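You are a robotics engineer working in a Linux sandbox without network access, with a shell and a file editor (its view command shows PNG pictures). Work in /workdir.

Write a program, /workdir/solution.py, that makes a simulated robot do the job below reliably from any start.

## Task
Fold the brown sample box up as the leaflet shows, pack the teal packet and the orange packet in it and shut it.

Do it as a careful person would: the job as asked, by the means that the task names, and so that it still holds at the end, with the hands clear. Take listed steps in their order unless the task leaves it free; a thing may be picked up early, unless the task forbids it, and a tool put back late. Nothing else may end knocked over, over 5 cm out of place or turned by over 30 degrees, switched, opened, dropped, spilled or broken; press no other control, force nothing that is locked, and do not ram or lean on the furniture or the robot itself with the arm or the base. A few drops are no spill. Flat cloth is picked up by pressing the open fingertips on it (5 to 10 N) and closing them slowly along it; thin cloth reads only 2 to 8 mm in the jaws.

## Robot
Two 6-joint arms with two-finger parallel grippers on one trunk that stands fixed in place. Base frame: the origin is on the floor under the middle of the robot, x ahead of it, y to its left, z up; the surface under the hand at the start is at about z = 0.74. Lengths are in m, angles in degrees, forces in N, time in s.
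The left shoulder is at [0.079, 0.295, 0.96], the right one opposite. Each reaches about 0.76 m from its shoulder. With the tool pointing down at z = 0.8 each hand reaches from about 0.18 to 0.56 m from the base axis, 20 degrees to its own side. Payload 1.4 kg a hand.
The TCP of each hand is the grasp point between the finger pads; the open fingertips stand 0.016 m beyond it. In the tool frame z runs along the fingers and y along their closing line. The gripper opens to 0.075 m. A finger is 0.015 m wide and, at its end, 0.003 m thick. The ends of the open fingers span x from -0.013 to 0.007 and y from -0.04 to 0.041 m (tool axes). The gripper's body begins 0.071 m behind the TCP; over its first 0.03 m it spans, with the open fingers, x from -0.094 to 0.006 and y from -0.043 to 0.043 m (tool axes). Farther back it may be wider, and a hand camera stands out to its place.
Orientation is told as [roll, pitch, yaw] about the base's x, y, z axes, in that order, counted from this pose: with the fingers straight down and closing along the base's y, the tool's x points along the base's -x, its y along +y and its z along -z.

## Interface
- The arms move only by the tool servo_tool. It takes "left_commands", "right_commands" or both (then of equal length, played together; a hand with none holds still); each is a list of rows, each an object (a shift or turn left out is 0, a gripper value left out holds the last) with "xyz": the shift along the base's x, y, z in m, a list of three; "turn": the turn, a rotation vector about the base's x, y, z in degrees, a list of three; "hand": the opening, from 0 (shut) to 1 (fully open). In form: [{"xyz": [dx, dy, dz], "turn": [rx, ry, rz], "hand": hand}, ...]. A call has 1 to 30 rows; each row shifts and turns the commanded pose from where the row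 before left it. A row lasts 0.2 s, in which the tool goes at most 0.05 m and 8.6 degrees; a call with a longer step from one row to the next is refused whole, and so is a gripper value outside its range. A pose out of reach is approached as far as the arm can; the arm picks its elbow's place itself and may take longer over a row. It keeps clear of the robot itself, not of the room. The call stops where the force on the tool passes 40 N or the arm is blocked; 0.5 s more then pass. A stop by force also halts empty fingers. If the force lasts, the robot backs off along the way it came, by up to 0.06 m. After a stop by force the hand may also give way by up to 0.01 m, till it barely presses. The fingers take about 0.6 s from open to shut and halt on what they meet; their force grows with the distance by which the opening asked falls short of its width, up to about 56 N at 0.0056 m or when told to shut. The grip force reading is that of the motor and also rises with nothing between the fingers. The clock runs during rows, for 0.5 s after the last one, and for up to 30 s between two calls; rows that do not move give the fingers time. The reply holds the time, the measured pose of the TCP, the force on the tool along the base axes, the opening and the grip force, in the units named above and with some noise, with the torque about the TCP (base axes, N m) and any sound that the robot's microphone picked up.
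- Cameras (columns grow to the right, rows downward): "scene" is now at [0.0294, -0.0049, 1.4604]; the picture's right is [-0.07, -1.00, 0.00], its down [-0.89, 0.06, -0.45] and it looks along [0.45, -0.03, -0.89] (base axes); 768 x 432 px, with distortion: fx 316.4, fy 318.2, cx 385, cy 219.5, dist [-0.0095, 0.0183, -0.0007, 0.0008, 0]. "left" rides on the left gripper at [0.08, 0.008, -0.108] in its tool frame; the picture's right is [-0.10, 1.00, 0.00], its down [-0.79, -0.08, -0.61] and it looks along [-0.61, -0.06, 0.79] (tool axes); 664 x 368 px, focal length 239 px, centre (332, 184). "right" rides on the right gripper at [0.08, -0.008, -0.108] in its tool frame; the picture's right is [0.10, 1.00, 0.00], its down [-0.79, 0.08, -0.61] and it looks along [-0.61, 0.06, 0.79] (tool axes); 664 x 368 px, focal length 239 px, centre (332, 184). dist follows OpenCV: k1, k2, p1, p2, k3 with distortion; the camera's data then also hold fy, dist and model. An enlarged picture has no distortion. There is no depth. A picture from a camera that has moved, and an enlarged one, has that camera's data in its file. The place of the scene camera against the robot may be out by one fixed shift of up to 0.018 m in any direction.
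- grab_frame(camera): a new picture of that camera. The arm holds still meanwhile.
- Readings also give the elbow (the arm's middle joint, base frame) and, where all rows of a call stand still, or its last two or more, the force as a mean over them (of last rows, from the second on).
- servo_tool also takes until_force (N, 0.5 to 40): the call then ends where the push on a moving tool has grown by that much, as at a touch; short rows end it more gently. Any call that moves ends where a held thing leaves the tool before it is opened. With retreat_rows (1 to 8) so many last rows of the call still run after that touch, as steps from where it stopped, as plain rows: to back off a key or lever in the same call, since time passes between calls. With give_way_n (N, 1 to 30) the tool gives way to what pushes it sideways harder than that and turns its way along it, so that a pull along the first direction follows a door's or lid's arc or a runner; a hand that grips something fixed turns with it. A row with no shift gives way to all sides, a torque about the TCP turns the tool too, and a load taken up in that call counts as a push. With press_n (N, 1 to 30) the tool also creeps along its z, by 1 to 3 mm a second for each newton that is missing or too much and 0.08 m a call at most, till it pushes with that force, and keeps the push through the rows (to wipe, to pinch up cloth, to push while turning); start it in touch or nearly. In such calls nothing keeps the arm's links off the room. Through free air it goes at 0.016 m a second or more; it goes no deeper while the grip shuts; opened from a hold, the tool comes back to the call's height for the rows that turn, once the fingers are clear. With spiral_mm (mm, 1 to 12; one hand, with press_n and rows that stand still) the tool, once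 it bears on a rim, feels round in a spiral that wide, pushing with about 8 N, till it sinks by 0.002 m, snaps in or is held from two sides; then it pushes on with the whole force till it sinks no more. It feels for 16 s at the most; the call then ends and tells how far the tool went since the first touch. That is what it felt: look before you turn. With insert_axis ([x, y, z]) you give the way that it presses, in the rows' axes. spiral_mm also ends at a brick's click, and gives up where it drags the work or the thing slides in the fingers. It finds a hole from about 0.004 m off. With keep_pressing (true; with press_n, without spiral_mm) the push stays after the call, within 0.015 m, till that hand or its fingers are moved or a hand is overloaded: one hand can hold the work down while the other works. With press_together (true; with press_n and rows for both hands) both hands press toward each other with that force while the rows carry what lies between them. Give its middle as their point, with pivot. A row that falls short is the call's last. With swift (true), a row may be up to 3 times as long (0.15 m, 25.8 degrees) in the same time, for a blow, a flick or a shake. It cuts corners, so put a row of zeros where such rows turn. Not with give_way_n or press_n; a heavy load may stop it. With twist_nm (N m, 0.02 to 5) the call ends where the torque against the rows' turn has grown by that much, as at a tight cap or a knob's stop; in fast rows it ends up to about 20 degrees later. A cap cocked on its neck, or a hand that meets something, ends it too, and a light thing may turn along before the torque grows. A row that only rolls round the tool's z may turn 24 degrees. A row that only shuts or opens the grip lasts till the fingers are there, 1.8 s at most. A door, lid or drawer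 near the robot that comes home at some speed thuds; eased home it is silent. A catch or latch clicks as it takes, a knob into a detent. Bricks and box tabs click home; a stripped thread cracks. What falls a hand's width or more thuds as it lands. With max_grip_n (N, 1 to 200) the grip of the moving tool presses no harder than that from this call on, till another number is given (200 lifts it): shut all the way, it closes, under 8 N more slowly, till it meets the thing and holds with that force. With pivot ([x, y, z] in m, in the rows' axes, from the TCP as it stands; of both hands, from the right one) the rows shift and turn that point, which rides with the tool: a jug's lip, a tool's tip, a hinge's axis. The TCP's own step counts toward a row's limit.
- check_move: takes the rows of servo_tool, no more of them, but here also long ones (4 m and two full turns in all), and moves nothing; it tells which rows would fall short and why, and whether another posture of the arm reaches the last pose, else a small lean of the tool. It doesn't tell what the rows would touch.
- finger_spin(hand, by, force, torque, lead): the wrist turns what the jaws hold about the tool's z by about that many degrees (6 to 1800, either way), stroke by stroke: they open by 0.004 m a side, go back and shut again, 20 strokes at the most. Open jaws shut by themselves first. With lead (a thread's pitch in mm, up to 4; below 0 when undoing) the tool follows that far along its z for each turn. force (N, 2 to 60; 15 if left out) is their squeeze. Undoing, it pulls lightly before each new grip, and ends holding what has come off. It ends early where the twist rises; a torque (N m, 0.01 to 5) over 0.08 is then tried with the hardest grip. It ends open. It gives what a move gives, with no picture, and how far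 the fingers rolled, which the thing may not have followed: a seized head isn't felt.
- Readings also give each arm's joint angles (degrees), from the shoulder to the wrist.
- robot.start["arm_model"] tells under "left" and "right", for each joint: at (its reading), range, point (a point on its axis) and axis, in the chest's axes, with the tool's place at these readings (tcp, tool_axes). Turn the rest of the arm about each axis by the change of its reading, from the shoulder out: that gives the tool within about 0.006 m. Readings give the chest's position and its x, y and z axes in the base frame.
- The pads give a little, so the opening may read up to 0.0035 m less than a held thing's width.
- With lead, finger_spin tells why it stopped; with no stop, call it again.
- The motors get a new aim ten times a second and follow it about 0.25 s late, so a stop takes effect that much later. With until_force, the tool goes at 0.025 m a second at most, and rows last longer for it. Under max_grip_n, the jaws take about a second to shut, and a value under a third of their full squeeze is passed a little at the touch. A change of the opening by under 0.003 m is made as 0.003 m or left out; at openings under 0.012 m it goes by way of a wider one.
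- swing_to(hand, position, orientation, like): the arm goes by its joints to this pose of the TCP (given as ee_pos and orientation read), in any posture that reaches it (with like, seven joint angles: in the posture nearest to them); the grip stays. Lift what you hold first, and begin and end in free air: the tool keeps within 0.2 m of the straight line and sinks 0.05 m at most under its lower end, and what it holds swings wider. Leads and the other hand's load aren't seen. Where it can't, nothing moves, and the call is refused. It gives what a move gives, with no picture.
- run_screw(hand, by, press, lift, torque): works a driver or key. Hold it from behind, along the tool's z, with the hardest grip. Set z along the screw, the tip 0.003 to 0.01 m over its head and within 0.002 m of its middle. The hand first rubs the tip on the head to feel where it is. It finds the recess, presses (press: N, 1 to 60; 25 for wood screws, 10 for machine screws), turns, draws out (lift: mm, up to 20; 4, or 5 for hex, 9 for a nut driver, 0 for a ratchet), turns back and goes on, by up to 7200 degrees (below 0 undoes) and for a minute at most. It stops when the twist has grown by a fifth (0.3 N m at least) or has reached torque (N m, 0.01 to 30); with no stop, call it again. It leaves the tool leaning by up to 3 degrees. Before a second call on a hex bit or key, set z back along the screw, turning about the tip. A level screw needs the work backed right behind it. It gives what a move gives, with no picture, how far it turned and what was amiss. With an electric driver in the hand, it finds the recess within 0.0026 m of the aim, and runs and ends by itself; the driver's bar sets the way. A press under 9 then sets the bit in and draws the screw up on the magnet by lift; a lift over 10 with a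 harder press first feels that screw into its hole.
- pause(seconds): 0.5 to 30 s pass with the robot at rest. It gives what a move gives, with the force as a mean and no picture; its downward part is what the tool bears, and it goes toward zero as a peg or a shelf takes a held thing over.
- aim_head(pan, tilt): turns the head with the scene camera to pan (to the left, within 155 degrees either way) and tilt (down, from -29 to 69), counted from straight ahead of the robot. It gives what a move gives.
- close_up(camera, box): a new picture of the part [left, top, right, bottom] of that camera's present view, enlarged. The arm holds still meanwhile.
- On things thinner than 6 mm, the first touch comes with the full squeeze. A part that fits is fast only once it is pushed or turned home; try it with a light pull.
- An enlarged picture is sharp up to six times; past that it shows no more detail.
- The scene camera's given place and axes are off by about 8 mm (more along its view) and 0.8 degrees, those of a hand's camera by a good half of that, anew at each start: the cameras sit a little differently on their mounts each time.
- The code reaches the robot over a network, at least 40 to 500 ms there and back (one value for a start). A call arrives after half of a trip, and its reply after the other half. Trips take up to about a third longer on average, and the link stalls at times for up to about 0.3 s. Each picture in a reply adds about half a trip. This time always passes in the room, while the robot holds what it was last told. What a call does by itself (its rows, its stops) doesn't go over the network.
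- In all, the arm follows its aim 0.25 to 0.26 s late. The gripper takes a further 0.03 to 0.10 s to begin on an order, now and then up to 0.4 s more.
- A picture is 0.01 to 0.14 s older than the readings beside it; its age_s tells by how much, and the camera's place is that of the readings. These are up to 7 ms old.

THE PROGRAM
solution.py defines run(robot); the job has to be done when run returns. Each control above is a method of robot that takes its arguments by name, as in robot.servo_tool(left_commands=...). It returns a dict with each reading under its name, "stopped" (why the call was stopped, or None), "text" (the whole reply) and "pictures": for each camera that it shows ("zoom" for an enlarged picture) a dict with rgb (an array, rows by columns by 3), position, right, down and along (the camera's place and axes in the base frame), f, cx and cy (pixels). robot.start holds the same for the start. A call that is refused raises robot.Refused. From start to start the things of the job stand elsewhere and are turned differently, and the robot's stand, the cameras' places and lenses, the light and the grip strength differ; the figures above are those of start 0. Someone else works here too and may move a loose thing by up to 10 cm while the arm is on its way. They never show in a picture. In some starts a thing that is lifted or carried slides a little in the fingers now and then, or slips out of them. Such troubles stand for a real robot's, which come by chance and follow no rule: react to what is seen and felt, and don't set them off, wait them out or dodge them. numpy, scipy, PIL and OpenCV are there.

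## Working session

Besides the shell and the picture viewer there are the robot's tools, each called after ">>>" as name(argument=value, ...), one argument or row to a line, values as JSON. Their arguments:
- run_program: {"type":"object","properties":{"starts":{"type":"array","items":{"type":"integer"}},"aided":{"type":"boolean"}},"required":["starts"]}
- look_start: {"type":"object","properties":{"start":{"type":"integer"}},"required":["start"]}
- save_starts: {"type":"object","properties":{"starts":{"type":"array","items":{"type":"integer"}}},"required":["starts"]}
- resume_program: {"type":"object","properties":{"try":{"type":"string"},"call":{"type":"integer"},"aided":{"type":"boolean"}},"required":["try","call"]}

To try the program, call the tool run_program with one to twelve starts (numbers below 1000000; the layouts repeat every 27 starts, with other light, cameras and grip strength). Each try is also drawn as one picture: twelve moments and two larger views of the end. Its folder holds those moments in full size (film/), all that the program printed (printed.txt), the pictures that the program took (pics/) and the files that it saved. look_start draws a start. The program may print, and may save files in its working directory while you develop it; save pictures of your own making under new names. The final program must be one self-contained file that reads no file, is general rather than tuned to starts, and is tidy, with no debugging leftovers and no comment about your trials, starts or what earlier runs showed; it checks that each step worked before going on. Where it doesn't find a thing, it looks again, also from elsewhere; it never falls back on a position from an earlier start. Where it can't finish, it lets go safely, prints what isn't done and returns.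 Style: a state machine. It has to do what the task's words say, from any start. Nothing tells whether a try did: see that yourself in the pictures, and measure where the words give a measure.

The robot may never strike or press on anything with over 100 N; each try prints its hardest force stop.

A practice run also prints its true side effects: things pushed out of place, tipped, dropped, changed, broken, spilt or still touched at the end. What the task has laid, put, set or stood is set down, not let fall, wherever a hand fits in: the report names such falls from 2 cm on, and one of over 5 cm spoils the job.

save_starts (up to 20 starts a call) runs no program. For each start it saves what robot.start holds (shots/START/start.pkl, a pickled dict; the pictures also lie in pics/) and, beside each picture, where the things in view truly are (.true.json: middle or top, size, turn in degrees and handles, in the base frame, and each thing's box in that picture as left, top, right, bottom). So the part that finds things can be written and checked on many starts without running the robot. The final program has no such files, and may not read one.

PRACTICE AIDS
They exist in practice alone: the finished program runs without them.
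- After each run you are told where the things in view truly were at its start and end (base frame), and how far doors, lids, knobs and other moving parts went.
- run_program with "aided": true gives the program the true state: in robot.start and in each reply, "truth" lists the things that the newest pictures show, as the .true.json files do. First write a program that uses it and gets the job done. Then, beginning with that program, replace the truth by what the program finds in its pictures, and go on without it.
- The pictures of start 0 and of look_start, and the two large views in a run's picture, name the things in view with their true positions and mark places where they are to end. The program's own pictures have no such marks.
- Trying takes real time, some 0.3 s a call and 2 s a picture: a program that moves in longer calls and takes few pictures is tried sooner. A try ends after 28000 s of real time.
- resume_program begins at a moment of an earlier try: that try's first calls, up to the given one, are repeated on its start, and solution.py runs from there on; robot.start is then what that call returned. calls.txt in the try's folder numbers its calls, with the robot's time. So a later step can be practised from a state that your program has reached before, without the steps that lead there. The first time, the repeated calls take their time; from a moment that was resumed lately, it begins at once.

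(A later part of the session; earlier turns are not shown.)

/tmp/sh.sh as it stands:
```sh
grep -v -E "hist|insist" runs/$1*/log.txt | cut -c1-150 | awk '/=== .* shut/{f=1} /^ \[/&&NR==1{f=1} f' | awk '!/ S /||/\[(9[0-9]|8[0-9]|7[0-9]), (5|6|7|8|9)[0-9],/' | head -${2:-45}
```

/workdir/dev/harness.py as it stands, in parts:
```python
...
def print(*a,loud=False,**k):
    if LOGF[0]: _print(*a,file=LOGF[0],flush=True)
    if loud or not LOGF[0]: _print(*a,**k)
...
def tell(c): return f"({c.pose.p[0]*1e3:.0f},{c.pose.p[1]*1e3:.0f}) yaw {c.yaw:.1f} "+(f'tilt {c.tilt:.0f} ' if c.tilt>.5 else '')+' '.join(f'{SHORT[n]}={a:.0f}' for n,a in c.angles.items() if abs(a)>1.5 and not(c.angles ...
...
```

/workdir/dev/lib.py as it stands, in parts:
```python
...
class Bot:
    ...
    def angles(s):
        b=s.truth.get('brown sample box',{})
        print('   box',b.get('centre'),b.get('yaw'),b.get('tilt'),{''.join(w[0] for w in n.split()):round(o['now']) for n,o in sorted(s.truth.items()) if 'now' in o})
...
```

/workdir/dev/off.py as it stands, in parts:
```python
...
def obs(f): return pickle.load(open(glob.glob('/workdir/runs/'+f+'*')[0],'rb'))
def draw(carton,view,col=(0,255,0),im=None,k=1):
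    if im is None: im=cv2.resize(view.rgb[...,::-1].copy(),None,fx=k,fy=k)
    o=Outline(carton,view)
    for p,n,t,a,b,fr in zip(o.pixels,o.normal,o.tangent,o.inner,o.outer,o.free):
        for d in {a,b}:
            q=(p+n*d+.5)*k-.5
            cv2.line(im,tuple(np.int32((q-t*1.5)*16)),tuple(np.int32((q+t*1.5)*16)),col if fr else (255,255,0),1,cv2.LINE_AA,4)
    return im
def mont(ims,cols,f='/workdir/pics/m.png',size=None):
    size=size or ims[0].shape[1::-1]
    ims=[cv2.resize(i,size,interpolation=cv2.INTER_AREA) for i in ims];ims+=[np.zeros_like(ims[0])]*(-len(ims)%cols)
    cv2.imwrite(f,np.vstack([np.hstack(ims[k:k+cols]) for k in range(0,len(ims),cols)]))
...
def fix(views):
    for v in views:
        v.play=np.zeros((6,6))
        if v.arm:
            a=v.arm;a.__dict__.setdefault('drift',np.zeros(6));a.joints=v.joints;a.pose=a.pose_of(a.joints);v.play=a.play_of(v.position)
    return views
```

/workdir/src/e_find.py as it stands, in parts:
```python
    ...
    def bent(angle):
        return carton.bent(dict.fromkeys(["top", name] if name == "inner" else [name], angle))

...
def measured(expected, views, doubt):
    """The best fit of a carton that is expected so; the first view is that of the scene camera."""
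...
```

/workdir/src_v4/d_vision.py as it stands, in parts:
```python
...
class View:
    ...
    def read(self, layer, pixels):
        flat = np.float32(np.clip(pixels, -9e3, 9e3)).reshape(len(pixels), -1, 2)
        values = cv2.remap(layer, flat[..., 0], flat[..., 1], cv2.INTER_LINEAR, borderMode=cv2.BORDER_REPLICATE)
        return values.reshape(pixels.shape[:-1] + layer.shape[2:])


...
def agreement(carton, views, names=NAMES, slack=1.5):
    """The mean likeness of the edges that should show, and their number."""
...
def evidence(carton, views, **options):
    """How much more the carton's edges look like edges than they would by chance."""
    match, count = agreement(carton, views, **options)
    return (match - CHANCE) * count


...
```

```bash
cd /workdir && sh /tmp/sh.sh 088_start49
```

```text
 [875] look m=0.55/565 moved 1,0 err 3.5 0.9 0.4 l[,2,,2,-2] r[,1,-1,,1]
 [889] S [ 0 -2  0] 0 tilt 0 [90, 56, 52, 99, 103] r[-3 44 61][-3  2  3] l[ -1 -67  38][-1  0  2]
 [892] held 60 (422,-98) yaw -166.2 b=90 l=59 fl=52 w+=99 w-=103
 [893] S [ 0 -2  0] 0 tilt 0 [90, 59, 52, 99, 103] r[-3 40 59][-3 -2  1] l[  -1 -100   46][-1  0  0]
 [895] S [ 0 -2  0] 0 tilt 0 [90, 59, 52, 99, 103] r[-3 40 59][-3 -2  1] l[   0 -105   85][ 0 -1  4]
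 [899] look m=0.60/365 moved 3,0 err 3.5 1.3 0.6 b=92/90 l=59/59 l[-1,,1,,3] r[-1,-1,,1]
 [900] S [ 0 -2  0] 0 tilt 0 [90, 59, 52, 99, 103] r[ 0 42 59][-3 -2  0] l[   0 -106   81][ 0 -2  0]
 [903] look m=0.60/366 moved 0,0 err 3.4 1.4 0.6 b=92/90 l=59/59 l[,0,,0,-2] r[2,0,1]
 [904] S [ 0 -3  0] 0 tilt 0 [89, 61, 73, 99, 103] r[-3 42 59][-3 -2  0] l[  1 -76  58][ 1 -8 -2]
 [905] S [ 0 -3  0] 0 tilt 0 [89, 62, 88, 99, 103] r[-3 43 59][-3 -1  0] l[  1 -65  51][  1 -12  -5]
 [906] S [ 0 -3  0] 0 tilt 0 [89, 62, 95, 99, 103] r[-3 43 59][-3 -1  0] l[  3 -60  48][  3 -18 -13]
 [907] S [ 0 -3  0] 0 tilt 0 [88, 61, 103, 99, 103] r[-3 43 59][-3 -1  0] l[  3 -55  48][  3 -23 -17]
 [908] S [ 0 -3  0] 0 tilt 0 [88, 61, 107, 99, 103] r[-3 43 59][-3 -1  0] l[  3 -52  48][  3 -24 -19]
 [911] look m=0.57/355 moved 0,0 err 3.7 1.1 0.5 b=90/88 l=60/61 fl=71/107 l[1,3,1] r[-1,-1,,2]
 [912] S [-2 -3  0] 1 tilt 0 [90, 58, 110, 99, 103] r[-2 41 63][-2  4  5] l[  1 -55  50][  3 -24 -19]
 [913] S [-2 -3  0] 1 tilt 0 [90, 61, 112, 99, 103] r[-2 39 60][-2  2  9] l[  1 -55  50][  3 -24 -19]
 [914] S [-3 -2  0] 1 tilt 0 [90, 62, 110, 99, 103] r[-3 39 59][-3  2  8] l[  1 -54  48][  1 -25 -15]
 [917] look m=0.59/365 moved 2,2 err 3.5 0.8 0.7 b=92/90 l=62/62 fl=111/110 l[-1,,1,-1] r[,2,-1,,1]
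 [918] S [-4 -3  0] 2 tilt 0 [90, 67, 113, 99, 103] r[-6 37 56][-6  3 14] l[  3 -54  43][ -1 -26 -18]
 [919] S [-5 -2  0] 2 tilt 0 [90, 76, 118, 99, 103] r[-6 35 47][-6  1 13] l[  4 -53  44][  0 -25 -17]
 [920] S [-5  1  0] 2 tilt 0 [90, 78, 114, 99, 103] r[-7 37 45][-7  3 11] l[  4 -52  41][  3 -22 -20]
 [923] look m=0.62/330 moved 4,1 err 4.0 1.1 0.5 b=92/90 l=78/78 fl=125/114 l[,1,,2,-1] r[-1,,0,,1]
 [924] S [-5  0  0] 2 tilt 0 [90, 84, 95, 99, 103] r[-2 32 40][-2 -1  1] l[  0 -98  74][ 0 -1  0]
 [925] S [-5  0  0] 2 tilt 0 [90, 91, 90, 99, 103] r[-2 31 34][-2 -2  3] l[  0 -98  73][ 0 -1 -1]
 [926] S [-5  0  0] 2 tilt 0 [90, 92, 89, 99, 103] r[-1 31 35][-1 -2 -1] l[  0 -98  74][ 0 -1  0]
 [927] S [-5 -2  0] 2 tilt 0 [88, 92, 88, 99, 103] r[-1 30 38][-1 -3 -2] l[  0 -98  74][ 0 -1  0]
 [928] S [-5 -2  0] 2 tilt 0 [87, 92, 88, 99, 103] r[ 0 52 84][ 0  2 -4] l[  -1 -101   80][-1  1  1]
 [932] look m=0.64/384 moved 2,0 err 4.0 0.5 0.6 l=89/92 l[-2,-2,,0] r[0,0,1]
=== 932 t=1978 real=270 press_home (426,-98) yaw -164.2 b=87 l=92 fl=88 w+=99 w-=103
 [937] look m=0.65/196 moved 0,0 err 3.9 0.6 0.7 r[1,0,1]
 [947] look m=0.64/195 moved 0,0 err 3.9 0.4 0.6 l=88/92 r[0,1,0]
=== 947 t=2003 real=299 finish (426,-98) yaw -164.2 b=87 l=92 fl=88 w+=99 w-=103
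 [951] held 3 (426,-98) yaw -164.2 b=87 l=92 fl=88 w+=99 w-=103
 [954] look m=0.65/313 moved 0,0 err 3.6 0.4 0.5 l=88/92 r[1,1,4]
=== 956 t=2031 real=329 end (426,-98) yaw -164.3 b=87 l=92 fl=88 w+=99 w-=103
TRUE [89.5, 80.4, 98.6, 87.4, 91.9, 87.6] [[32.0, 11.0, 11.0], [-25.0, 6.0, 11.0]]
END 956 real=329 shut press_home finish | ('(430,-97) yaw -163.8 b=90 l=88 fl=90 w+=98 w-=104', 'gape', np.float64(1.9))
```

```bash
cd /workdir && cat > /tmp/a.py <<'EOF'
exec(open('dev/off.py').read())
ims=[]
for n in ('088_start49/obs_0911','088_start49/obs_0923'):
    views,e,d,_,t,_=obs(n);fix(views)
    fit=measured(e,views,{'back':5,'lid':10,'flap':20});c=fit.carton
    print(tell(c),'|',tell(t))
    for a in range(50,131,10): print(a,[round(evidence(c.bent({'flap':a}),[v],slack=2.5),1) for v in views],[round(agreement(c.bent({'flap':a}),[v],['flap'],2.5)[1],1) for v in views])
    ims+=[draw(c.bent({'flap':t.angles['flap']}),v) for v in views]
mont(ims,3,size=(600,340))
EOF
python3 /tmp/a.py
```

```text
(425,-97) yaw -165.7 b=90 l=60 fl=71 w+=98 w-=104 | (422,-98) yaw -166.1 b=88 l=61 fl=107 w+=99 w-=103
50 [np.float64(50.0), np.float64(51.0), np.float64(45.9)] [np.float64(5.2), np.float64(24.8), np.float64(5.0)]
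60 [np.float64(49.7), np.float64(52.3), np.float64(45.9)] [np.float64(5.2), np.float64(25.0), np.float64(5.0)]
70 [np.float64(49.3), np.float64(53.1), np.float64(45.9)] [np.float64(5.2), np.float64(24.1), np.float64(5.0)]
80 [np.float64(49.1), np.float64(53.6), np.float64(45.9)] [np.float64(5.2), np.float64(24.2), np.float64(5.0)]
90 [np.float64(49.1), np.float64(50.5), np.float64(45.9)] [np.float64(6.2), np.float64(20.2), np.float64(5.0)]
100 [np.float64(49.4), np.float64(51.9), np.float64(45.9)] [np.float64(5.7), np.float64(13.2), np.float64(5.0)]
110 [np.float64(49.6), np.float64(54.3), np.float64(45.9)] [np.float64(5.7), np.float64(14.2), np.float64(5.0)]
120 [np.float64(48.8), np.float64(52.0), np.float64(45.9)] [np.float64(11.2), np.float64(14.9), np.float64(5.0)]
130 [np.float64(48.2), np.float64(51.8), np.float64(45.9)] [np.float64(12.2), np.float64(15.1), np.float64(5.0)]
(431,-99) yaw -163.3 b=92 l=78 fl=125 w+=98 w-=104 | (427,-100) yaw -163.8 b=90 l=78 fl=114 w+=99 w-=103
50 [np.float64(46.0), np.float64(43.1), np.float64(53.7)] [np.float64(7.0), np.float64(15.8), np.float64(10.0)]
60 [np.float64(45.4), np.float64(43.8), np.float64(53.7)] [np.float64(8.0), np.float64(15.8), np.float64(10.0)]
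70 [np.float64(45.2), np.float64(44.1), np.float64(53.7)] [np.float64(12.9), np.float64(16.8), np.float64(10.0)]
80 [np.float64(47.7), np.float64(44.3), np.float64(53.7)] [np.float64(11.7), np.float64(14.8), np.float64(10.0)]
90 [np.float64(48.8), np.float64(49.1), np.float64(53.7)] [np.float64(3.8), np.float64(6.8), np.float64(10.0)]
100 [np.float64(48.8), np.float64(48.9), np.float64(53.7)] [np.float64(3.1), np.float64(5.8), np.float64(10.0)]
110 [np.float64(48.5), np.float64(49.2), np.float64(53.7)] [np.float64(8.6), np.float64(7.4), np.float64(10.0)]
120 [np.float64(49.5), np.float64(49.0), np.float64(53.7)] [np.float64(2.0), np.float64(6.3), np.float64(10.0)]
130 [np.float64(49.5), np.float64(50.0), np.float64(53.7)] [np.float64(2.0), np.float64(12.7), np.float64(10.0)]
```

View /workdir/pics/m.png

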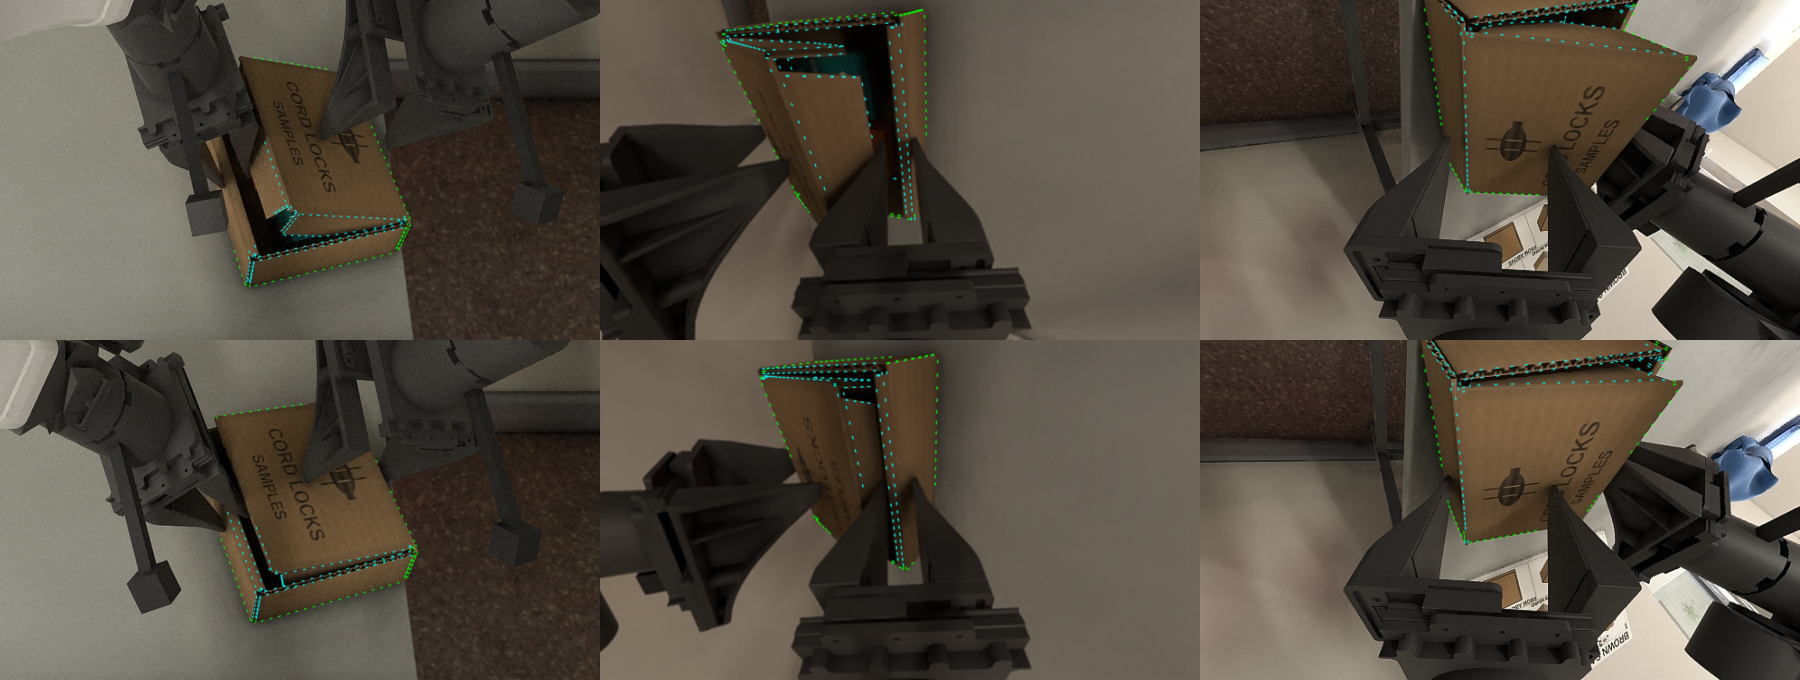

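```bash
cd /workdir && ls && wc -l src/*.py && cat dev/build.py
```

```text
dev
last.sh
mont.py
p.sh
pics
runs
shots
solution.py
src
src_v1
src_v2
src_v3
src_v4
start0
   106 src/a_head.py
   233 src/b_arm.py
   152 src/c_model.py
   284 src/d_vision.py
   174 src/e_find.py
   305 src/f_rig.py
   169 src/g_plan.py
   330 src/h_work.py
   781 src/i_job.py
  2534 total
#!/usr/bin/env python3
"""build.py [final] [truth] [ck=FILE] [goto=STATE] [stop=STATE] [x=EXTRA.py]"""
import sys,glob,base64,zlib
a=dict((x.split('=')+[True])[:2] for x in sys.argv[1:])
s=''.join(open(f).read() for f in sorted(glob.glob('/workdir/src/*.py')))
if 'final' not in a:
    r=[]
    for c in a['ck'].split(',') if 'ck' in a else []:
        d,n=c.split('/');d=glob.glob(f'/workdir/runs/{d}*')[0];f=glob.glob(f'{d}/ck_{int(n):04d}*')[-1]
        t=[float(l.split()[1]) for l in open(d+'/calls.txt') if l.split()[0]==n][0];print(f,t)
        r.append((t,base64.b64encode(zlib.compress(open(f,'rb').read())).decode()))
    s+=f"\nMAXT={a.get('maxt',3)}\nRESUME={r!r}\nGOTO={a.get('goto')!r}\nSTOP={a.get('stop')!r}\n"+open('/workdir/dev/harness.py').read()
    if 'x' in a: s+='\n'+open(a['x']).read()
compile(s,'solution.py','exec');open('/workdir/solution.py','w').write(s)
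```

```bash
cd /workdir && cat src/i_job.py | sed -n 1,420p
```

```text
# ---------------------------------------------------------------- the job

SAG = 12
DOUBLE_WALL = 9.5 * MM
FOLDED_FRONT = {"front": 90, "top": 82, "inner": 98, **dict.fromkeys(SIDES + EARS, 90)}
SQUARE_WING = 87
FLUSH = 4.5
FLATTENING = [(47, 50), (45, 15), (21, 17), (3, 25), (-8, 24), (-16, 21), (-22, 16), (-25, 10)]
GRIP_DEPTH = 11
PACKET_GRIP = 8
PACKET_GRIPS = [turn(ACROSS, lean) @ axes(-UP, flip * ACROSS) for lean, flip in ((15, -1), (0, 1), (27, -1))]
SETTING_DOWN = [(22, 80), (22, 40), (32, 30), (28, 19.5 - GRIP_DEPTH)]
LID_ASTRAY = {"back": 30, "lid": 30, "flap": 60}
MOST_TRIES = {"decide": 200, "recover": 30}


def setting_down(half, arm, R):
    """The stroke that puts a packet into one half of the box, with a finger sliding down close to the side wall."""
    return Stroke(arm, [(half * x, 5, z, 0, 54) for x, z in SETTING_DOWN], R)


class Job(Bench):
    """The state machine. Each state does one step, looks at the result and returns the next state."""

    def __init__(self, robot):
        super().__init__(robot)
        self.tries = Counter()
        self.calibrated = False
        self.pressed = False
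        self.order = list(COLOURS)
        self.laid = set()

    def survey(self):
        for arm in self.rig.arms:
            self.rig.swing(arm, PARKED * [arm.side, 1, 1, 1, 1, arm.side])
        for pan, tilt in ((0, 58), (-20, 52), (20, 52)):
            self.rig.call("aim_head", pan=pan, tilt=tilt)
            self.overview = self.rig.view("scene")
            fit = self.spot(Carton.lying(0.4, 0.0, 0.0), {})
            if fit.match > 0.2:
                self.carton = fit.carton
                self.take_stock()
                return self.calibrate
        raise Trouble("the blank is not to be seen")

    def spot(self, carton, doubt):
        """The best fit of a carton folded like this one, anywhere in the overview."""
        guesses = brown_guesses(carton, self.overview)
        view = self.close_view(np.vstack([guess.corners() for guess in guesses]))
        return max((measured(guess, [view], doubt) for guess in guesses), key=lambda fit: fit.evidence)

    def take_stock(self):
        """Find the table's edges, the packets and the other things in the overview."""
        self.corner = table_corner(self.overview, self.carton)
        view = self.close_view(TABLE_TOP)
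        found = {colour: find_packet(view, colour) or find_packet(self.overview, colour) for colour in COLOURS}
        self.packets = {colour: pose for colour, pose in found.items() if pose}
        known = [self.carton.corners([name]) for name in NAMES] + [p(PACKET_CORNERS) for p in self.packets.values()]
        self.things = other_things(self.overview, self.corner, known)

    def calibrate(self):
        calibration = Calibration(self.rig, self.carton)
        before = self.close_view(self.carton.corners())
        calibration.sight(before, (8, 6, 4, 3, 2, 1.5))
        for arm in self.rig.arms:
            obstacles = self.obstacles(arm).plus(self.carton.dots() + 0.02 * UP)
            options = [joints for far in (0.25, 0.33) for y in (-40, 30, 90)
                       for joints in self.lookouts(arm, self.carton.at(0, y), obstacles, 0.025, 40, far)]
            chosen = options[:1]
            while len(chosen) < 9:
                chosen.append(max(options, key=lambda q: min(np.linalg.norm((q - c)[3:] * [1, 1, 0.6]) for c in chosen)))
            for joints in sorted(chosen, key=lambda q: q[5]):
                self.travel(arm, joints, WIDE, obstacles)
                calibration.sight(self.rig.view(arm.name), (28, 20, 14, 10, 7, 5, 3, 2, 1.5))
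                calibration.solve()
            self.park(arm)
        for view in list(calibration.sightings):
            calibration.sight(view, (8, 6, 4, 3, 2, 1.5))
        calibration.solve()
        self.carton = calibration.carton
        before.place(self.rig.camera_of(before))
        then, now = (measured(self.carton, [view], {}).carton for view in (before, self.close_view(self.carton.corners())))
        if np.abs(then.corners() - now.corners()).max() > 5 * MM:
            raise Trouble("the blank was moved meanwhile")
        self.overview = self.rig.view("scene")
        self.take_stock()
        self.calibrated = True
        return self.decide

    def lacking(self):
        """The states whose work is still to be done, in the leaflet's order."""
        angles = self.carton.angles

        def least(names):
            return min(angles[name] for name in names)

        tucked = self.carton.gape < 16 and angles["flap"] > 72
        work = [(self.lay_flat, self.carton.tilt > 10),
                (self.first_side, angles[self.right_side()] < 30 and abs(abs(self.carton.yaw) - 90) < 50),
                (self.turn_round, angles["side+"] < 30),
                (self.second_side, angles["side-"] < 30),
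                (self.square_side, least(SIDES) < 79 and max(angles[name] for name in EARS) < 30),
                (self.turn_ear, not self.locked and least(EARS) < 76),
                (self.raise_front, angles["front"] < 30),
                (self.lock_front, not self.locked),
                (self.raise_back, angles["back"] < 25),
                (self.raise_wing, least(WINGS) < 35),
                (self.square_wing, not tucked and least(WINGS) < SQUARE_WING),
                (self.bend_flap, angles["flap"] < 35),
                (self.bend_lid, angles["lid"] < 26),
                (self.reseat, set(self.packed) - self.laid),
                (self.pack, len(self.packed) < len(COLOURS)),
                (self.shut, not tucked),
                (self.press_home, not self.pressed or self.carton.gape > FLUSH)]
        return [state for state, lacks in work if lacks]

    def decide(self):
        return [*self.lacking(), self.finish][0]

    def lay_flat(self):
        """Set the carton, which has tipped over a crease, back on its base."""
        walls = [self.wall_pinches(arm, name) for arm in self.rig.arms for name in SIDES]
        plan = [self.carton, self.carton.resting(False)]
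        options = max(walls, key=lambda options: best_pinch(options, plan, self.surroundings(), self.carton)[1])
        self.lead(options[0].arm, self.grasp(options, plan)[-1], press=0)
        self.let_go(options[0].arm)
        self.look()
        return self.decide

    def right_side(self):
        return "side+" if self.carton.yaw < 0 else "side-"

    def first_side(self):
        """Slide the side that faces right over the table's edge, where it can be pinched, and raise it."""
        name = self.right_side()
        options = pinches(self.right, name, [23], [0, -20, 20, -35, 35], range(-60, 31, 10))

        def best(carton):
            plans = [[carton.bent({name: first}), carton.bent({name: 50}), carton.moved(Pose([0, 0.03, 0])).bent({name: 100})]
                     for first in (12, 22)]
            return easiest(plans, lambda plan, _: best_pinch(options, plan, self.surroundings(), carton, 0.9)[1], 0.9)

        plan, score = best(self.carton)
        if score > 0.7:
            self.overbend(self.right, self.grasp(options, plan), 100, 0)
            return self.decide
        x, y, _ = self.carton.pose.p
        shifts = [np.array([np.clip(x, 0.39, 0.42) - x, self.corner[1] + inside * MM - y, 0]) for inside in range(85, 45, -5)]
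        shift = feasible(easiest(shifts, lambda shift, _: best(self.carton.moved(Pose(shift)))[1], 0.9), "pinch a side")
        far = -20 if name == "side+" else 20
        self.drag([self.right], [(far, y, 1.5) for y in (30, 0, -30)], shift - [0, 6 * MM, 0])
        return self.decide

    def turn_round(self):
        """Turn a blank whose lid points at the robot, by the side that stands."""
        if self.carton.angles["side-"] < 70:
            return self.square_side
        if self.carton.yaw > 0:
            self.carry(Carton.lying(0.44, self.corner[1] + 0.14, 175))
        self.carry(Carton.lying(0.41, self.corner[1] + 0.07, -100))
        return self.decide

    def second_side(self):
        """Tip the blank by its right side, so that the left hand can pinch the other side."""
        if self.carton.angles["side+"] < 45:
            return self.square_side
        holds = pinches(self.right, "side+", [23], [0], SQUARE_FIRST)
        grips = pinches(self.left, "side-", [23], [0, -20, 20], range(-30, 61, 10))

        def tipping(carton):
            return [carton, carton.pitched(262, 18).bent({"side+": carton.angles["side+"] - SAG})]

        def raising(tipped):
            flat = tipped.pitched(262, -tipped.tilt).laid()
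            return [tipped.bent({"side-": 15}), flat.bent({"side-": 50}), flat.bent({"side-": 100})]

        def rate(carton):
            plan = tipping(carton)
            score = best_pinch(grips, raising(plan[-1]), self.surroundings(), plan[-1], 0.9)[1]
            score = min(score, (carton.at(0, 250)[1] - self.corner[1]) / 0.02)
            return min(score, best_pinch(holds, plan, self.surroundings(), carton, 0.9)[1]) if score > 0 else score

        self.arrange(rate, yaws=range(-120, -59, 10))
        self.lead(self.right, *self.grasp(holds, tipping(self.carton))[1:], press=0)
        self.stand_by(self.left)
        self.look(**{"side+": 4})
        plan = self.grasp(grips, raising(self.carton))
        self.let_go(self.right)
        self.park(self.right)
        self.overbend(self.left, plan, 100, 0)
        self.look(**{"side+": 6})
        return self.decide

    def square_side(self):
        def way(arm, name):
            return (pinches(arm, name, [23, 28, 33], [0], sorted(range(-60, 61, 10), key=abs)),
                    lambda carton: [carton, carton.bent({name: 139})])

        ways = [way(arm, name) for arm in (self.right, self.left) for name in SIDES if 30 <= self.carton.angles[name] < 79]
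        self.overbend(*self.prepare(ways), 143, 60)
        return self.decide

    def turn_ear(self):
        """Turn in an ear, bearing on the far end of its side so that the blank stays put."""
        def way(arm, name):
            down, end = (1 if name in ("front ear+", "back ear-") else -1), (1 if "back" in name else -1)

            def plan_for(carton):
                upright = carton.bent({PANELS[name].parent: 89})
                return [upright] + [c.pitched(58 * end, -5 * end) for c in (upright, upright.bent({name: 149}))]

            return pinches(arm, name, [45, 48], [3 * down], down * np.array([90, 75, 105, 60])), plan_for

        ways = [way(arm, name) for name in EARS if self.carton.angles[name] < 76 for arm in (self.right, self.left)]
        self.overbend(*self.prepare(ways), 153, 15, 5 * MM)
        return self.decide

    def roll(self, name, rest):
        """Fold a wall up by rolling the carton over that crease and back, so that the table does the bending."""
        y = PANELS[name].pivot[1] / MM

        def plan_for(carton):
            return [carton.pitched(y, np.sign(y) * a).bent({name: max(a, carton.angles[name])})
                    for a in 88 - np.abs(steps(-88, 88, 11))]

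        arm, plan = self.prepare([(self.wall_pinches(arm, side), plan_for)
                                  for arm in (self.right, self.left) for side in SIDES])
        self.unsure = {name: 40}
        self.lead(arm, *plan[1:9], press=6 * MM)
        self.rig.wait(10)
        self.lead(arm, *plan[9:], press=2 * MM)
        self.carton = self.carton.bent({name: rest})
        self.let_go(arm)
        self.look(**{name: 12})
        return self.decide

    def raise_front(self):
        return self.roll("front", 49)

    def folding_keys(self):
        """The way (y, z, tilt, opening) by which the inner wall is brought up, over the ears and down.

        While it is straight, the back of the inner finger pushes it. Once it is bent, the outer finger raises the front.
        """
        now = Carton(Pose(), self.carton.angles)
        up = now.bent({"front": 90, "top": now.angles["top"] + 15})
        start, way = now.bent({"front": now.angles["front"] - 20}), []
        if now.angles["top"] + now.angles["inner"] < 60:
            for state in through([start, up, up.bent({"top": 92, "inner": 18})], 15):
                face, edge = (state.on("inner", 0, -116.5 - out, -2)[1:] / MM for out in (31, 45))
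                z = min(face[1], edge[1] - 17) if edge[0] < face[0] else face[1]
                way.append((min(face[0], edge[0] - 0.36 * (edge[1] - z)) - 25, z, 0, 46))
            way.insert(0, (min(way[0][0], now.on("inner", 0, -164.5)[1] / MM - 39), *way[0][1:]))
        else:
            for state, tilt in [(state, 35) for state in between(start, up)] + [(up, 22), (up, 10)]:
                way.append((*state.on("front", 0, -100, -2)[1:] / MM + 33 * toward(tilt)[:2], tilt, 66))
        y, z, tilt, opening = way[0]
        return [(y, z + 40, tilt, opening), *way, (-50, 27, 0, 46), (-47, 22, 0, 32), (-49, 14, 0, 26)]

    def wall_press(self, arm, joints, carton):
        """The other hand's easiest way onto the top of the front wall, beside the arm that pinches it."""
        edgewise = itertools.product([-58], (0, -20, -35, 20), (45, 30, 60), (0, 180, 35, 215, -35, 145))
        flatwise = [(-58 + 8 * np.sign(across), across, along, spin)
                    for across in (-50, -60, 50, 60) for along in (0, 20, 35) for spin in (90, 270)]
        presses = [Stroke(self.rig.other(arm), [(end * 55, y, 51 + z, 0, 0) for z in (HOVER, -3)],
                          turn(ACROSS, across) @ turn(ALONG, end * along) @ axes(-UP, toward(spin)))
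                   for y, across, along, spin in [*edgewise, *flatwise] for end in (1, -1)]
        return best_helper(presses, arm, [joints], PINCHED, carton.pose, self.surroundings())

    def folding_team(self, carton):
        pushes = [push for x in (0, -22, 22)
                  for push in strokes(self.rig.arms, [(x, *key) for key in self.folding_keys()])]
        holds = pins(self.rig.arms, [(x, y, 1.5) for y in (95, 135, 175) for x in (0, -40, 40)
                                     if (carton.at(x, y)[:2] - self.corner).min() > 0.012])
        spared = carton.dots([name for name in NAMES if "front" not in name and name not in ("top", "inner")])

        def pressing(push):
            return self.wall_press(push.arm, push.arm.joints_for(push.on(carton.pose)[-1][0]), carton)[1]

        return best_team(pushes, holds, carton.pose, self.surroundings(), (spared, carton.dots()), pressing)

    def lock_front(self):
        """Fold the inner wall down and pinch it to the front wall, while the other hand presses its tabs home."""
        push, hold = self.team_up(self.folding_team)
        arm = push.arm
        self.begin(hold, self.carton.pose)
        self.begin(push, self.carton.pose)
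        self.confirm()
        self.pin(hold, self.carton.pose, BEAR_DOWN)
        keys = push.on(self.carton.pose)
        self.rig.follow(arm, [keys[0][0]])
        self.rig.settle(arm)
        self.unsure = {"front": 30, "inner": 30}
        for opening, stage in itertools.groupby(keys, key=lambda key: key[1]):
            self.rig.grip(arm, opening, max_grip_n=15)
            self.rig.insist(arm, [pose for pose, _ in stage], np.eye(3) if opening > 0.04 else [UP], 0.045, 5 * MM)
        self.held[arm] = Pinch(arm, "front", 0, 0, 0, 1)
        self.pinch_walls(arm, keys[-1][0])
        self.carton = self.carton.bent(FOLDED_FRONT)
        self.let_go(hold.arm)
        if not self.locked:
            self.press_tabs(arm)
        self.let_go(arm)
        self.look()
        return self.decide

    def pinch_walls(self, arm, pose):
        """Squeeze the inner wall against the front wall, easing upward if its tabs catch on the base."""
        for rise in (0, 7, 14):
            self.rig.follow(arm, [pose + rise * MM * UP])
            self.rig.squeeze(arm, DOUBLE_WALL, 30)
            if arm.width < 14 * MM:
                break
        self.rig.follow(arm, [pose + -LEAN_ON * UP])
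        if not self.locked:
            self.rig.squeeze(arm, 0.0, 30)
        if not 7 * MM < arm.width < 14 * MM:
            raise Trouble("the inner wall did not fold down")

    def press_tabs(self, arm):
        """Press on the top of the front wall, which that arm pinches, and work its fingers till the tabs click."""
        press, score = self.wall_press(arm, arm.joints, self.carton)
        if score < -0.7:
            raise Trouble("the top of the front wall is out of reach")
        self.begin(press, self.carton.pose)
        self.confirm()
        self.unsure = {"front": 30, "inner": 30}
        self.pin(press, self.carton.pose)
        for force in (10, 15, 21, 28):
            if not self.locked:
                self.rig.bear_down(press.arm, force)
            for opening in (DOUBLE_WALL + 3.5 * MM, DOUBLE_WALL, 0.0):
                if not self.locked:
                    self.rig.squeeze(arm, opening, 30)
        self.rig.bear_down(press.arm, 0)
        if not self.locked:
            raise Trouble("the tabs did not click home")
        self.let_go(press.arm)

    def raise_back(self):
        return self.roll("back", 38)

    def bend_on_lid(self, names, peak, most, dwell, yaws):
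        def way(arm, name):
            end = -1 if name == "wing-" else 1
            return (pinches(arm, name, [22], -end * np.array([20, 5]), end * np.array([15, 0, 30, -15, 45, -30])),
                    lambda carton: [carton.bent({name: max(12, carton.angles[name])}), carton.bent({name: peak})])

        ways = [way(arm, name) for name in names for arm in (self.right, self.left)]
        self.overbend(*self.prepare(ways, yaws=yaws), most, dwell, 3 * MM)
        return self.decide

    def raise_wing(self):
        return self.bend_on_lid([n for n in WINGS if self.carton.angles[n] < 35], 105, 115, 0, range(-150, -29, 15))

    def wing_team(self, name, carton):
        """The strokes for folding a wing flat onto the lid and for pressing the lid onto the table meanwhile."""
        end, back = (1 if name == "wing+" else -1), carton.angles["back"]
        keys = [(end * (67.2 + out), 180, z, 0, 0) for out, z in FLATTENING]
        pushes = [Stroke(arm, keys, turn(ACROSS, along) @ turn(ALONG, end * lean) @ axes(-UP, toward(spin)))
                  for along in (0, 15, -15, 30, -30) for lean in (25, 15) for spin in (0, 180, 30, 210, -30, 150)
                  for arm in self.rig.arms]
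        holds = [Stroke(arm, [(-end * x, 61.5 + out * toward(a)[0], HOVER + out * toward(a)[1], 0, 0)
                              for a in steps(back + 8, 0, 12)], R)
                 for R in downward((15, 28, 40)) if end * R[0, 2] > 0.1
                 for arm in self.rig.arms for x, out in ((30, 115), (30, 85))]
        tipped = carton.resting(True)
        frame = tipped.frames["back"]
        spared = tipped.dots([other for other in NAMES if other != name]), tipped.dots()
        team, score = best_team(pushes, holds, frame, self.surroundings(), spared)
        return team, min(score, (frame([0, 0.19, 0])[:2] - self.corner).min() / 0.03)

    def square_wing(self):
        """Fold each wing flat onto the lid, so that it springs back to a little past square."""
        names = [name for name in WINGS if self.carton.angles[name] < SQUARE_WING]
        self.arrange(lambda carton: min(self.wing_team(name, carton)[1] for name in names), range(-165, -14, 15))
        for name in names:
            push, hold = feasible(self.wing_team(name, self.carton), f"fold the {name} flat")
            tipped = self.carton.resting(True)
            self.begin(hold, tipped.frames["back"])
            poses = [pose for pose, _ in hold.on(tipped.frames["back"])]
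            self.rig.follow(hold.arm, [*poses, poses[-1] + -(HOVER * MM + BEAR_DOWN) * UP], 0.2)
            self.carton = tipped
            self.begin(push, tipped.frames["back"])
            self.look()
            poses = [pose for pose, _ in push.on(self.carton.frames["back"])]
            self.rig.follow(push.arm, poses[:2])
            self.rig.settle(push.arm)
            self.unsure = {name: 30}
            self.rig.insist(push.arm, [*poses[2:], poses[-1] + -5 * MM * UP], most=0.05, within=3.5 * MM)
            self.rig.wait(min(8 * self.tries["square_wing"], 60))
            self.rig.follow(push.arm, poses[::-1], 0.3)
            self.carton = self.carton.bent({name: 93})
            self.let_go(push.arm, hold.arm)
            self.look(**{name: 8})
        return self.decide

    def bend_flap(self):
        return self.bend_on_lid(["flap"], 100, 104, 0, range(-195, 1, 15))

    def bend_lid(self):
        """Lay the back wall on the table and raise the lid from it by a wing, so that its crease gives."""
        def plan_for(carton):
            back = carton.angles["back"]
            tipped = [carton.bent({"lid": angle}).pitched(61.5, back) for angle in (back, 68, back)]
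            return [carton, *tipped, carton.bent({"lid": 38, **dict.fromkeys(WINGS, 100)})]

        ways = [(pinches(arm, name, [19], end * np.array([0, 15, -15]), end * np.array([45, 30, 60, 15, 0, 75])), plan_for)
                for arm in self.rig.arms for name, end in zip(WINGS, (1, -1))]
        arm, plan = self.prepare(ways, yaws=range(-195, 1, 15))
        self.unsure = {"lid": 30}
        self.lead(arm, *plan[1:3])
        self.rig.wait(15)
        self.lead(arm, plan[3], press=5 * MM)
        self.lead(arm, plan[4], press=MM)
        self.let_go(arm)
        self.carton = self.carton.bent({name: plan[0].angles[name] for name in WINGS})
        self.look(lid=10)
```

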